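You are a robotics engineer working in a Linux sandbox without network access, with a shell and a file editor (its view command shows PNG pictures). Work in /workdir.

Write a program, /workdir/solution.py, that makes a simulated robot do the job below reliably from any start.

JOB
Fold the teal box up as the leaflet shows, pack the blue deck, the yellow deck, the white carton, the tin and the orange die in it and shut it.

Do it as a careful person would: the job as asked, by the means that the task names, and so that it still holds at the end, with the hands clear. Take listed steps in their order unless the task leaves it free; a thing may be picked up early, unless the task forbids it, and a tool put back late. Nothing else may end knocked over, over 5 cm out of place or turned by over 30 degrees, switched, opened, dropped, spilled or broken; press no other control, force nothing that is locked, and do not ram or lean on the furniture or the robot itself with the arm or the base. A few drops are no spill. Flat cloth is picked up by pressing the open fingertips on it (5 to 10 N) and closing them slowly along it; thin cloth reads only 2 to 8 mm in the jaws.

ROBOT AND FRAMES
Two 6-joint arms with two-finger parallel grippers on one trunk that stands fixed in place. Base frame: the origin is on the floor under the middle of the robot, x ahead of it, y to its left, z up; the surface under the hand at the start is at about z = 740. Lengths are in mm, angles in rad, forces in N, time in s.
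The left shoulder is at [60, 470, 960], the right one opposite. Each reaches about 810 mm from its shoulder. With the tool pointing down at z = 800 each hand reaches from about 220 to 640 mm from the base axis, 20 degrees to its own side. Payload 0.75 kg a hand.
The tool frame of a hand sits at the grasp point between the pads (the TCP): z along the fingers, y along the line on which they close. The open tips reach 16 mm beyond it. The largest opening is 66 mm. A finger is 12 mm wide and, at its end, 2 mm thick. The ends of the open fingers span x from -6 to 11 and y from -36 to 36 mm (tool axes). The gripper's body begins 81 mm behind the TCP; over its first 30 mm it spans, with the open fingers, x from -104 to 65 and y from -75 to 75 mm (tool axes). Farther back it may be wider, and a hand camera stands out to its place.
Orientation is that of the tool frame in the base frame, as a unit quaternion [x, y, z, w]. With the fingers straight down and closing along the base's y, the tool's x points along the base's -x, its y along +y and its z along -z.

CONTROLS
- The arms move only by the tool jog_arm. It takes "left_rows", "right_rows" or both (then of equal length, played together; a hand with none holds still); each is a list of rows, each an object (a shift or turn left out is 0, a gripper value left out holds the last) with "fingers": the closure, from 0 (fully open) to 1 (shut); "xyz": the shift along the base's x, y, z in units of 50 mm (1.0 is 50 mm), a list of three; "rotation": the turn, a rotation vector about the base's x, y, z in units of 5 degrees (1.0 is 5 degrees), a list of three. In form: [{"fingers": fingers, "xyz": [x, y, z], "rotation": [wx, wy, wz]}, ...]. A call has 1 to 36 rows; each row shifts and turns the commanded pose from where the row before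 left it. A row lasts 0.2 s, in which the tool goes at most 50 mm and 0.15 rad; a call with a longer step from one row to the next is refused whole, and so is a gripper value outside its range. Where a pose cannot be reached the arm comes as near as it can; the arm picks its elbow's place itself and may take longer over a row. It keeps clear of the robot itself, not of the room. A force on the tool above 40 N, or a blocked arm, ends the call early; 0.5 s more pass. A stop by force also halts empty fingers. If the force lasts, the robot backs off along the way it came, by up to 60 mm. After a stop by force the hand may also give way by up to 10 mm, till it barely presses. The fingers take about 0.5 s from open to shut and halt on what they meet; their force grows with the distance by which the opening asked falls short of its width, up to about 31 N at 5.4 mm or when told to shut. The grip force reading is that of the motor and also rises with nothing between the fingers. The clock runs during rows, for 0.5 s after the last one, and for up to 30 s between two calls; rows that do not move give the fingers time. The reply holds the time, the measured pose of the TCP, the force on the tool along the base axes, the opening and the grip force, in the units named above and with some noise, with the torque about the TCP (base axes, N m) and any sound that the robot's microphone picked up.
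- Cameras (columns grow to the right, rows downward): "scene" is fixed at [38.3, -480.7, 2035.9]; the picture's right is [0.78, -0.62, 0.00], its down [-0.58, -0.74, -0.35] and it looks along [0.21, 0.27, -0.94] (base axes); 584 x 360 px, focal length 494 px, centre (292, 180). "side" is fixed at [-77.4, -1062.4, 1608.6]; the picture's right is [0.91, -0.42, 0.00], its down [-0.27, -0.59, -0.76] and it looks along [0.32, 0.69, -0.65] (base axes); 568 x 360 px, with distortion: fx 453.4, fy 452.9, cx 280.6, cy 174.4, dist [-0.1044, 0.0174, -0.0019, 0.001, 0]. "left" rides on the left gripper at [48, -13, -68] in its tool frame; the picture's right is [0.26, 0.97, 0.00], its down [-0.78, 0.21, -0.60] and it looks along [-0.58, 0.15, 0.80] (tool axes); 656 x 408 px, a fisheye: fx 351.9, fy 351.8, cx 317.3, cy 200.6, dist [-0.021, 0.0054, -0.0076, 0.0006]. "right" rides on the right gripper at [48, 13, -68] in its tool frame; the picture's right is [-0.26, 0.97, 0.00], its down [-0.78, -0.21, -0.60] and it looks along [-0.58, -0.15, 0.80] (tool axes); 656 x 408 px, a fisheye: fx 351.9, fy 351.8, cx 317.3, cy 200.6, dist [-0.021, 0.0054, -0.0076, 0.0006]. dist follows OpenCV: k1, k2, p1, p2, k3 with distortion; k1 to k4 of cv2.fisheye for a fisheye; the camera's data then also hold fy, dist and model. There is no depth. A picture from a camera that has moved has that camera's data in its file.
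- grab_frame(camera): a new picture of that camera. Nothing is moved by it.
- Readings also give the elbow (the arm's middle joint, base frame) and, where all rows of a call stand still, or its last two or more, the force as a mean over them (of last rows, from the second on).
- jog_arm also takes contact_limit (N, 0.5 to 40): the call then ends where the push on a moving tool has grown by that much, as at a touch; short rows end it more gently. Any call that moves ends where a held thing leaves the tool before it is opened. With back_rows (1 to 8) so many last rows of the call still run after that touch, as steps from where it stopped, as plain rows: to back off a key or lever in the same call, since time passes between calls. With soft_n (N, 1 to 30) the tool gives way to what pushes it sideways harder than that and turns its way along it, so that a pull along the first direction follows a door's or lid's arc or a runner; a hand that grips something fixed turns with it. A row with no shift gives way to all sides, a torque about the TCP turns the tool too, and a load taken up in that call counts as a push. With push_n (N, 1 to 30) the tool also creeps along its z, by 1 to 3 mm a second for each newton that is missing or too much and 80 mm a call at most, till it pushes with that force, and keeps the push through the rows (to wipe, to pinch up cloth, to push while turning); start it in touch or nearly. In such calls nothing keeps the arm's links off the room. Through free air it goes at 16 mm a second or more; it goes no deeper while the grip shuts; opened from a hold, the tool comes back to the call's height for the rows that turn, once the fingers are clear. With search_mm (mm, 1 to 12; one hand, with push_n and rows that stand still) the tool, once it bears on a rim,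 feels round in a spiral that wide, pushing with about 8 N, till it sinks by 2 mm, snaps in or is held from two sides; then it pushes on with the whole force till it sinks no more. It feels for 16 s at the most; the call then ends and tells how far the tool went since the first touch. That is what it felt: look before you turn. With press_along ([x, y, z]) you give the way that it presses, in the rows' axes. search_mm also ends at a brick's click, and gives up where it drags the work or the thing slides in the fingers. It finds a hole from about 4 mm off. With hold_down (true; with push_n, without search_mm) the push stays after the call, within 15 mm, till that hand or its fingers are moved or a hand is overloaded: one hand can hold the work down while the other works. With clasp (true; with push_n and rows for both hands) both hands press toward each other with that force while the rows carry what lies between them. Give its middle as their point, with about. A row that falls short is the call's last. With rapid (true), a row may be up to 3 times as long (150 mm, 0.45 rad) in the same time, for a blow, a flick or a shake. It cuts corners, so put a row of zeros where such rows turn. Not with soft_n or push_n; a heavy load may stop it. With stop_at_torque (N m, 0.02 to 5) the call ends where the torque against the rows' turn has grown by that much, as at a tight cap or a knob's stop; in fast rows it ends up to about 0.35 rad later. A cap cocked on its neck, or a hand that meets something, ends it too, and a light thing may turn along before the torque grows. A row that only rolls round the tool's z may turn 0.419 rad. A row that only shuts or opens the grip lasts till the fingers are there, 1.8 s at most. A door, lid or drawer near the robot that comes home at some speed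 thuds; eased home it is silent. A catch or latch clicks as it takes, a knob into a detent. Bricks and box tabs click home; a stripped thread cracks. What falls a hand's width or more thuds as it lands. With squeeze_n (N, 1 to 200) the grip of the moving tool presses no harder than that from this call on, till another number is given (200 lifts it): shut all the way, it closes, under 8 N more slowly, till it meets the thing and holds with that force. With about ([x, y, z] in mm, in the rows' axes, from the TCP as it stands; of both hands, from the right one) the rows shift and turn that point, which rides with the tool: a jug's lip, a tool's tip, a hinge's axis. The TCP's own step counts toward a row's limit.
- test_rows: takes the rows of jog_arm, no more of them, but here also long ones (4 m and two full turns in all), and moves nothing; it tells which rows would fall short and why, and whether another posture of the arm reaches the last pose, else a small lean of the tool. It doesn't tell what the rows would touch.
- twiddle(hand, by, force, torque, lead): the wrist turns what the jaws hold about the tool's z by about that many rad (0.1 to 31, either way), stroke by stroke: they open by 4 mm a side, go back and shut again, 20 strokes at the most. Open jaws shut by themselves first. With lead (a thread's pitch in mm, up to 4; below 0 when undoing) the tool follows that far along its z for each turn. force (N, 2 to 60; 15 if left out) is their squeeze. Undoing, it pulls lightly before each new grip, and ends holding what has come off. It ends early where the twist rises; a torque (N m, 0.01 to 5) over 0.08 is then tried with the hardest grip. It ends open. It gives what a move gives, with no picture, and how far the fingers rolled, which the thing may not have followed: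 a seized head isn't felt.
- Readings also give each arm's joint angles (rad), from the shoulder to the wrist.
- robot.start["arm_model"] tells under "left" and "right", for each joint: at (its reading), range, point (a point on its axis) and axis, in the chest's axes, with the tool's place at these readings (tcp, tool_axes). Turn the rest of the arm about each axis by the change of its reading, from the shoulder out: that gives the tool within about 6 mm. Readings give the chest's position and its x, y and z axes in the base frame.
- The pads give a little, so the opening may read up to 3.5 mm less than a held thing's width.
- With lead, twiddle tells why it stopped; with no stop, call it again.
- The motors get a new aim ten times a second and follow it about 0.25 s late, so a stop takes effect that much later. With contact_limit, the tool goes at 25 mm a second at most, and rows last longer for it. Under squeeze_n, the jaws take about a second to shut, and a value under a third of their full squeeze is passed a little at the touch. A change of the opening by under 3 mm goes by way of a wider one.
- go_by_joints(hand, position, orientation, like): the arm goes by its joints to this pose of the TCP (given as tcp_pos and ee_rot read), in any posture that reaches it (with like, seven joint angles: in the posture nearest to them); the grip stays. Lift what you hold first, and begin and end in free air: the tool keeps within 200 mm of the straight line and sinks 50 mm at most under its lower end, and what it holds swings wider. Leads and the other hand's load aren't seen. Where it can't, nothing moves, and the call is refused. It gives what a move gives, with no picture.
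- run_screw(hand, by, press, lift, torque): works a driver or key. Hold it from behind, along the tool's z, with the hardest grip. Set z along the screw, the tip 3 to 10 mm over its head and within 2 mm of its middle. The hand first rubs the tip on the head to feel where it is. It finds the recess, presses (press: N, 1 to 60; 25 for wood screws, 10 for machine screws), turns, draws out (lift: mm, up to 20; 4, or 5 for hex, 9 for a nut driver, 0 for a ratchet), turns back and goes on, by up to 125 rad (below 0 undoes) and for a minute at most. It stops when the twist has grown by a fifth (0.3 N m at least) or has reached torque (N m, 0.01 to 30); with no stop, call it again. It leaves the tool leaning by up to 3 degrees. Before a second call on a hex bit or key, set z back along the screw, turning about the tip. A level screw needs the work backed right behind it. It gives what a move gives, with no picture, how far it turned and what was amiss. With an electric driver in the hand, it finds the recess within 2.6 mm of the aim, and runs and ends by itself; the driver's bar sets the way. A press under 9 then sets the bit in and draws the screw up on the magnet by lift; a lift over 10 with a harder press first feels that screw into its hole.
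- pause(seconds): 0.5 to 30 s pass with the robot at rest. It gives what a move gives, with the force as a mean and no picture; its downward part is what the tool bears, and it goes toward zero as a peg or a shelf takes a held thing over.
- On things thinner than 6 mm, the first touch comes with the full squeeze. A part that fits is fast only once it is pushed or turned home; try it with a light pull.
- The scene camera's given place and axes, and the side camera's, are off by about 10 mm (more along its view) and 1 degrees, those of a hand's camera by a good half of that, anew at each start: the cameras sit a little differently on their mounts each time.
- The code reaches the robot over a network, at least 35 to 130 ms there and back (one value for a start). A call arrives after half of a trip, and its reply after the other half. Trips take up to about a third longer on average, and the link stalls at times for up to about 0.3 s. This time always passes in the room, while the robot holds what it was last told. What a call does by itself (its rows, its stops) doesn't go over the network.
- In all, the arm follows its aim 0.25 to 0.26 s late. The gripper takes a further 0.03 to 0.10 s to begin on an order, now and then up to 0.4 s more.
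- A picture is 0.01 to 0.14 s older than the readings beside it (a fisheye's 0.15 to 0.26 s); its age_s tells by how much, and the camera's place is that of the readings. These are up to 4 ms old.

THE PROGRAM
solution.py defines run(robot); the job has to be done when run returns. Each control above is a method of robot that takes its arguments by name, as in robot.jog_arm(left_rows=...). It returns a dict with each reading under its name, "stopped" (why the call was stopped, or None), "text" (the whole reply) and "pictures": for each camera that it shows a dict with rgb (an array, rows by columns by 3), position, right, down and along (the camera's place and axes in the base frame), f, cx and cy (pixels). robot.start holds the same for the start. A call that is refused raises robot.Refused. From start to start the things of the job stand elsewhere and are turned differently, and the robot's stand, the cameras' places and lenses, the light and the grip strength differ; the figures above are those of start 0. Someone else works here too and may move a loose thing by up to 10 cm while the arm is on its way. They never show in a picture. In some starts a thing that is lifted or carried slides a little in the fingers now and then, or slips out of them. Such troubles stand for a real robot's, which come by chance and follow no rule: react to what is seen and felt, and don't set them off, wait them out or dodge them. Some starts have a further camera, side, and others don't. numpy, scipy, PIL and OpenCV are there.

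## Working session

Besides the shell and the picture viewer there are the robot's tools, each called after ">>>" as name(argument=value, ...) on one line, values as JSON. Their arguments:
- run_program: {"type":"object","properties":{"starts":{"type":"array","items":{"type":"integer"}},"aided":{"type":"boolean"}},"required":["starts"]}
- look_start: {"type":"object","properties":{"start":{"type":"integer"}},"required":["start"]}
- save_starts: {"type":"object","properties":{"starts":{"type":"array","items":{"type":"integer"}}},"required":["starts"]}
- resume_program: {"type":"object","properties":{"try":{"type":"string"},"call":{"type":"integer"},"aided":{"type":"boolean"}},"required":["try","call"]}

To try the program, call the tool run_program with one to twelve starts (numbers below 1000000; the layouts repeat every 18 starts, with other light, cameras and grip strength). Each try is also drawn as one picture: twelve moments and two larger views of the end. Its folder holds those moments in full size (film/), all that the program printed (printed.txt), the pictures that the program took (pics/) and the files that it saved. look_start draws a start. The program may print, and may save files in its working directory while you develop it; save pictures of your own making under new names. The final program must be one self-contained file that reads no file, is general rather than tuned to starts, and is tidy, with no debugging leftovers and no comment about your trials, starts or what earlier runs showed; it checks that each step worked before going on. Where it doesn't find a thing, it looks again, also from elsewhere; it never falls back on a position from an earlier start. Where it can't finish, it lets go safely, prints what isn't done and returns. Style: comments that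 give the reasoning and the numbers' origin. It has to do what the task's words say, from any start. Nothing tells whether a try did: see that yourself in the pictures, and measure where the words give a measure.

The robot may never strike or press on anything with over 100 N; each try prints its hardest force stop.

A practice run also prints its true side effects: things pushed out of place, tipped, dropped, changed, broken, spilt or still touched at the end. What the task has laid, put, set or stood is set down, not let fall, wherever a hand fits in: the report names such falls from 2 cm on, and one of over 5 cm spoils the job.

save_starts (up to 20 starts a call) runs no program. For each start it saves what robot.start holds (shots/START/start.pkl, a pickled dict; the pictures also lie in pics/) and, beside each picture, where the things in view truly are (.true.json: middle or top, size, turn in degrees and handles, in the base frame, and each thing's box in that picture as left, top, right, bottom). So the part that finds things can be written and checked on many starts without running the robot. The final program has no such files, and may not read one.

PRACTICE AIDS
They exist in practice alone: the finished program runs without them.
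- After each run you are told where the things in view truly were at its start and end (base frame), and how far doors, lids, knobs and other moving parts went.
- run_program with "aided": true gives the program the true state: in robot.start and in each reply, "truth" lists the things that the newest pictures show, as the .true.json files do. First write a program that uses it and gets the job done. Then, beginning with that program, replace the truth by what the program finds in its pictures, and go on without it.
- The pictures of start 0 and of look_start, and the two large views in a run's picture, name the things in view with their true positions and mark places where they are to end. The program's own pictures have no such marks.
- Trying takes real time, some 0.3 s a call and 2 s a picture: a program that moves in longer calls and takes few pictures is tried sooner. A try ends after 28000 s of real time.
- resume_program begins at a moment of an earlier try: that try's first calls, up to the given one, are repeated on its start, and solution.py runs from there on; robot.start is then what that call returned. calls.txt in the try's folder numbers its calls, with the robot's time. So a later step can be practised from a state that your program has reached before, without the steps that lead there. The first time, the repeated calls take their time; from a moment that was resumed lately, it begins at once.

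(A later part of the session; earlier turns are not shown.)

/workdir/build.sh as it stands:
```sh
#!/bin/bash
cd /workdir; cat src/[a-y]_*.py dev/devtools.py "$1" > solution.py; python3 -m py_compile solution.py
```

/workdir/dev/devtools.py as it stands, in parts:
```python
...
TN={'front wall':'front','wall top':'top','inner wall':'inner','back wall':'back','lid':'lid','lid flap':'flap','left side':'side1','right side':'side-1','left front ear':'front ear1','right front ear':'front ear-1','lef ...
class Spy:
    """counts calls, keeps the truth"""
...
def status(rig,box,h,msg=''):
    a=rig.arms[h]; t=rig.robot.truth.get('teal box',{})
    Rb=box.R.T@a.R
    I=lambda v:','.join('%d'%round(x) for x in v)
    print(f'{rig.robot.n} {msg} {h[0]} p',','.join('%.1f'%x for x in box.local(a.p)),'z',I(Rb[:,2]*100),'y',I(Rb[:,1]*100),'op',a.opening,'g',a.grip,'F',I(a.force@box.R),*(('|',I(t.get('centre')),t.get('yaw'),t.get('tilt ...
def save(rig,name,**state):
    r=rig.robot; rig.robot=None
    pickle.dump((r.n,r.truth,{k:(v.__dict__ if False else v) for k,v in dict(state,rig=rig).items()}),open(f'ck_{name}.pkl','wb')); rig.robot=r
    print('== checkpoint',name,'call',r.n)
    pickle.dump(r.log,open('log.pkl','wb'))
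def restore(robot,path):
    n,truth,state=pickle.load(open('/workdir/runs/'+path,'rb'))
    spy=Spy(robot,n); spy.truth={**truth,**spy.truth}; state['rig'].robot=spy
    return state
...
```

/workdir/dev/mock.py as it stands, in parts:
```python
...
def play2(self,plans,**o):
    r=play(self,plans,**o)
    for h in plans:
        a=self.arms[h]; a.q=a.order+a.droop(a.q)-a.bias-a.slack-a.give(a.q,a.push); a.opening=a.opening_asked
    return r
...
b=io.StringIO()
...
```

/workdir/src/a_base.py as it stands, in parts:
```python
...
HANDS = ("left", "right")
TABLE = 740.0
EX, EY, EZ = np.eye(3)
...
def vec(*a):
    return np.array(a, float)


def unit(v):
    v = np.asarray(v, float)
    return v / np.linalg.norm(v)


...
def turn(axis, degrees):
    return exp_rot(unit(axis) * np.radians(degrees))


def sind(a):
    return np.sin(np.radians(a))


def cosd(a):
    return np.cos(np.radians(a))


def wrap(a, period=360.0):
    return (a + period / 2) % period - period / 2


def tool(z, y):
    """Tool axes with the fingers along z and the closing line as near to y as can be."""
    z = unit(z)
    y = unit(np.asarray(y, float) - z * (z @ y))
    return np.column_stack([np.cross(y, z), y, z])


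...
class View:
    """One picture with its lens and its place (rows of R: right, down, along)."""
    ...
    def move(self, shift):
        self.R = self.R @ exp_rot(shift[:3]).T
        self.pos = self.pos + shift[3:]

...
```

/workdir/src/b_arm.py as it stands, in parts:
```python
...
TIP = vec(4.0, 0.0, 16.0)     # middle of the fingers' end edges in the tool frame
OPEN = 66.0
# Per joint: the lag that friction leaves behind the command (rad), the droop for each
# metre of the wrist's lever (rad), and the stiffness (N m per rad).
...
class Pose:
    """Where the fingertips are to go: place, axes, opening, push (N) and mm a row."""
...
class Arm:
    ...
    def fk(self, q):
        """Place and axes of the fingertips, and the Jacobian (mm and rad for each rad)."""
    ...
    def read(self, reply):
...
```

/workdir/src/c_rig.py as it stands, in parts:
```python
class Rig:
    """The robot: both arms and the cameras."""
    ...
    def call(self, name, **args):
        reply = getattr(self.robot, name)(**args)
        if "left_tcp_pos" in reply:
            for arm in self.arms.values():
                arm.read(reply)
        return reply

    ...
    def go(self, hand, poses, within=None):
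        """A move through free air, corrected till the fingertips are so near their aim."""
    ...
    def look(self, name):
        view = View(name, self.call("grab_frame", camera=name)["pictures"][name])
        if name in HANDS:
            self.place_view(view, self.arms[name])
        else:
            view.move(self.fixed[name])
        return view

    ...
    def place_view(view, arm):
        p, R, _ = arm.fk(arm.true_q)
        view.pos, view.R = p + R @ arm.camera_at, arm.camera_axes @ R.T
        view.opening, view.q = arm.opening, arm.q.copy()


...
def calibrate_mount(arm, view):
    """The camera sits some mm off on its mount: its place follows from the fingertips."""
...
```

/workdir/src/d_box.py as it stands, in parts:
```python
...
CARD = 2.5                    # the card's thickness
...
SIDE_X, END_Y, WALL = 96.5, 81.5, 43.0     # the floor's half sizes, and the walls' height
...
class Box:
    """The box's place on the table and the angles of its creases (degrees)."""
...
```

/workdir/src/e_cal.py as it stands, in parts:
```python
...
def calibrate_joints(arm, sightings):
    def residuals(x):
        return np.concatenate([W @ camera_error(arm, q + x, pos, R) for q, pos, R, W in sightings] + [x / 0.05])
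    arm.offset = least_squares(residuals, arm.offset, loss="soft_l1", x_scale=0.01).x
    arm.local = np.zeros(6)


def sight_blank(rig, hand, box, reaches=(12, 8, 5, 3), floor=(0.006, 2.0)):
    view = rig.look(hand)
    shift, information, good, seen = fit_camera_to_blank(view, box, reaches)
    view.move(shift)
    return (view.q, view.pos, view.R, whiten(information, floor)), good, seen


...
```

>>> resume_program(try="014_start2", call=54, aided=true)

```text
start 2: the program ran to its end; ended at 138 s after 42 calls; force stops 0; side effects: travel box right side is still touched; picture: runs/017_start2/film.png
truly, at the start (base frame, mm): teal box middle [419.0, -180.0, 741.0], turned 177.0 degrees; blue deck middle [484.0, 151.0, 758.0], turned -87.0 degrees; teal box inside top [418.0, -182.0, 743.0], turned 177.0 degrees; yellow deck middle [483.0, 55.0, 758.0], turned -94.0 degrees; white carton middle [383.0, 56.0, 762.0], turned -85.0 degrees; tin middle [384.0, 152.0, 761.0], turned -90.0 degrees; orange die middle [293.0, 104.0, 761.0], turned -76.0 degrees; red parts board middle [388.0, 104.0, 744.0], turned -90.0 degrees; teal box right side middle [301.0, -174.0, 741.0], turned to 0.0 degrees (shut 90.0, open 0.0); teal box inner wall middle [427.0, -28.0, 741.0], turned to 0.0 degrees (shut 90.0, open 0.0); teal box right front ear middle [306.0, -69.0, 741.0], turned to -0.0 degrees (shut 90.0, open 0.0); teal box wall top middle [425.0, -52.0, 741.0], turned to -0.0 degrees (shut 90.0, open 0.0); teal box front wall middle [424.0, -77.0, 741.0], turned to -0.0 degrees (shut 90.0, open 0.0); teal box right back ear middle [295.0, -276.0, 741.0], turned to 0.0 degrees (shut 90.0, open 0.0); teal box back wall middle [413.0,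 -283.0, 741.0], turned to -0.0 degrees (shut 90.0, open 0.0); teal box left side middle [537.0, -187.0, 741.0], turned to 0.0 degrees (shut 90.0, open 0.0)
truly, at the end (base frame, mm): teal box middle [426.0, -169.0, 742.0], turned 176.0 degrees; blue deck middle [485.0, 158.0, 758.0], turned -87.0 degrees; teal box inside top [425.0, -171.0, 743.0], turned 176.0 degrees; yellow deck middle [485.0, 62.0, 758.0], turned -94.0 degrees; white carton middle [385.0, 62.0, 762.0], turned -85.0 degrees; tin middle [385.0, 158.0, 761.0], turned -90.0 degrees; orange die middle [295.0, 110.0, 761.0], turned -76.0 degrees; teal box right side middle [329.0, -163.0, 763.0], turned to 88.7 degrees (shut 90.0, open 0.0); teal box right front ear middle [336.0, -58.0, 763.0], turned to 0.4 degrees (shut 90.0, open 0.0); teal box right back ear middle [322.0, -265.0, 763.0], turned to 0.1 degrees (shut 90.0, open 0.0); teal box front wall middle [433.0, -66.0, 742.0], turned to 0.1 degrees (shut 90.0, open 0.0); teal box wall top middle [434.0, -41.0, 742.0], turned to -0.0 degrees (shut 90.0, open 0.0); teal box back wall middle [419.0, -272.0, 742.0], turned to 0.1 degrees (shut 90.0, open 0.0); teal box inner wall middle [436.0, -17.0, 742.0], turned to 0.0 degrees (shut 90.0, open 0.0); teal box left side middle [544.0, -177.0, 742.0], turned to 0.1 degrees (shut 90.0, open 0.0); teal box right lid wing middle [304.0, -365.0, 742.0], turned to 0.3 degrees (shut 90.0, open 0.0)
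truly, parts that move: teal box right side turns from 90 (shut) to 0 (open) degrees: 0 at the start, 0 to 88.7 on the way, 88.7 at the end; teal box inner wall turns from 90 (shut) to 0 (open) degrees: 0 at the start, 0 to 0 on the way, 0 at the end; teal box right front ear turns from 90 (shut) to 0 (open) degrees: -0 at the start, -0 to 0.5 on the way, 0.4 at the end; teal box wall top turns from 90 (shut) to 0 (open) degrees: -0 at the start, -0 to 0.1 on the way, -0 at the end; teal box front wall turns from 90 (shut) to 0 (open) degrees: -0 at the start, -0 to 0.5 on the way, 0.1 at the end; teal box right back ear turns from 90 (shut) to 0 (open) degrees: 0 at the start, 0 to 0.1 on the way, 0.1 at the end; teal box back wall turns from 90 (shut) to 0 (open) degrees: -0 at the start, -0 to 0.1 on the way, 0.1 at the end; teal box left side turns from 90 (shut) to 0 (open) degrees: 0 at the start, 0 to 0.1 on the way, 0.1 at the end
55 sq r p -111.7,29.0,2.8 z 0,-1,-100 y -100,0,0 op 58.2 g 7.7 F -6,-4,16
57 th 20 r p -111.1,29.0,7.3 z -15,0,-99 y -99,0,15 op 57.5 g 5.8 F -4,-4,13 | 419,-178,741 177.0 0 {side-1=20}
59 th 35 r p -109.0,29.3,12.7 z -34,0,-94 y -94,0,34 op 55.9 g 5.8 F -5,-5,12 | 419,-178,741 177.0 0 {side-1=36}
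61 th 50 r p -106.4,29.6,17.2 z -51,0,-86 y -86,-1,51 op 52.3 g 2.5 F -5,-5,11 | 419,-178,741 177.0 0 {side-1=50}
63 th 62 r p -103.5,30.8,19.3 z -64,1,-77 y -77,-2,64 op 46.4 g 0.1 F -4,-1,8 | 425,-178,741 176.0 0 {side-1=25}
65 back r p -113.3,31.9,4.6 z -6,0,-100 y -100,-1,6 op 61.4 g 0.2 F 2,4,4 | 428,-177,741 176.0 0 {side-1=25}
== checkpoint back call 65
67 close 46 r p -109.2,31.4,5.0 z -10,0,-100 y -100,0,10 op 45.7 g 0.0 F -5,-4,7 | 425,-176,741 177.0 0 {side-1=25}
69 close 36 r p -105.5,32.2,7.8 z -21,0,-98 y -98,-1,21 op 37.5 g 2.7 F -3,-3,4 | 432,-177,741 176.0 0 {side-1=32}
71 close 20 r p -104.8,33.4,12.0 z -22,0,-98 y -98,-1,22 op 28.8 g 23.3 F -7,-7,15 | 435,-175,741 177.0 0 {side-1=38}
73 close 4 r p -100.8,35.3,12.3 z -6,0,-100 y -100,-1,6 op 22.0 g 25.1 F -4,-2,15 | 441,-174,742 176.0 0 {side-1=35}
75 held r p -100.8,34.8,16.9 z 0,1,-100 y -100,0,0 op 15.2 g 25.8 F -3,0,10 | 441,-174,741 176.0 0 {side-1=41}
== checkpoint held call 75
77 held 90 0 r p -100.4,34.9,17.2 z 0,0,-100 y -100,-1,0 op 14.6 g 24.9 F -8,-6,15 | 441,-174,741 176.0 0 {side-1=42}
79    free r p -97.5,27.6,9.1 z 0,-1,-100 y -100,0,0 op 59.6 g 0.1 F 1,1,2 | 441,-174,741 176.0 0 {side-1=26}
82 held 110 0 r p -89.7,30.5,22.3 z -34,1,-94 y -94,-1,34 op 17.9 g 24.8 F -5,-8,17 | 447,-173,741 176.0 0 {side-1=54}
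84    free r p -100.0,29.3,8.3 z 0,-1,-100 y -100,0,0 op 60.3 g 0.0 F 2,3,-3 | 447,-173,741 176.0 0 {side-1=26}
88 held 110 10 r p -87.2,33.3,26.6 z -34,3,-94 y -94,0,34 op 13.6 g 25.1 F -4,-7,21 | 448,-172,741 175.0 0 {side-1=60}
90    free r p -98.5,29.2,10.3 z 0,0,-100 y -100,0,0 op 60.0 g 0.0 F 2,2,-2 | 449,-172,741 175.0 0 {side-1=33}
93 held 130 0 r p -81.7,30.6,28.6 z -64,4,-77 y -77,-1,64 op 16.9 g 25.3 F -3,-8,23 | 446,-170,741 176.0 0 {side-1=78}
95    free r p -99.0,28.7,8.7 z 0,-1,-100 y -100,0,0 op 59.8 g 0.0 F 2,3,-2 | 429,-170,741 176.0 0 {side-1=54}
```

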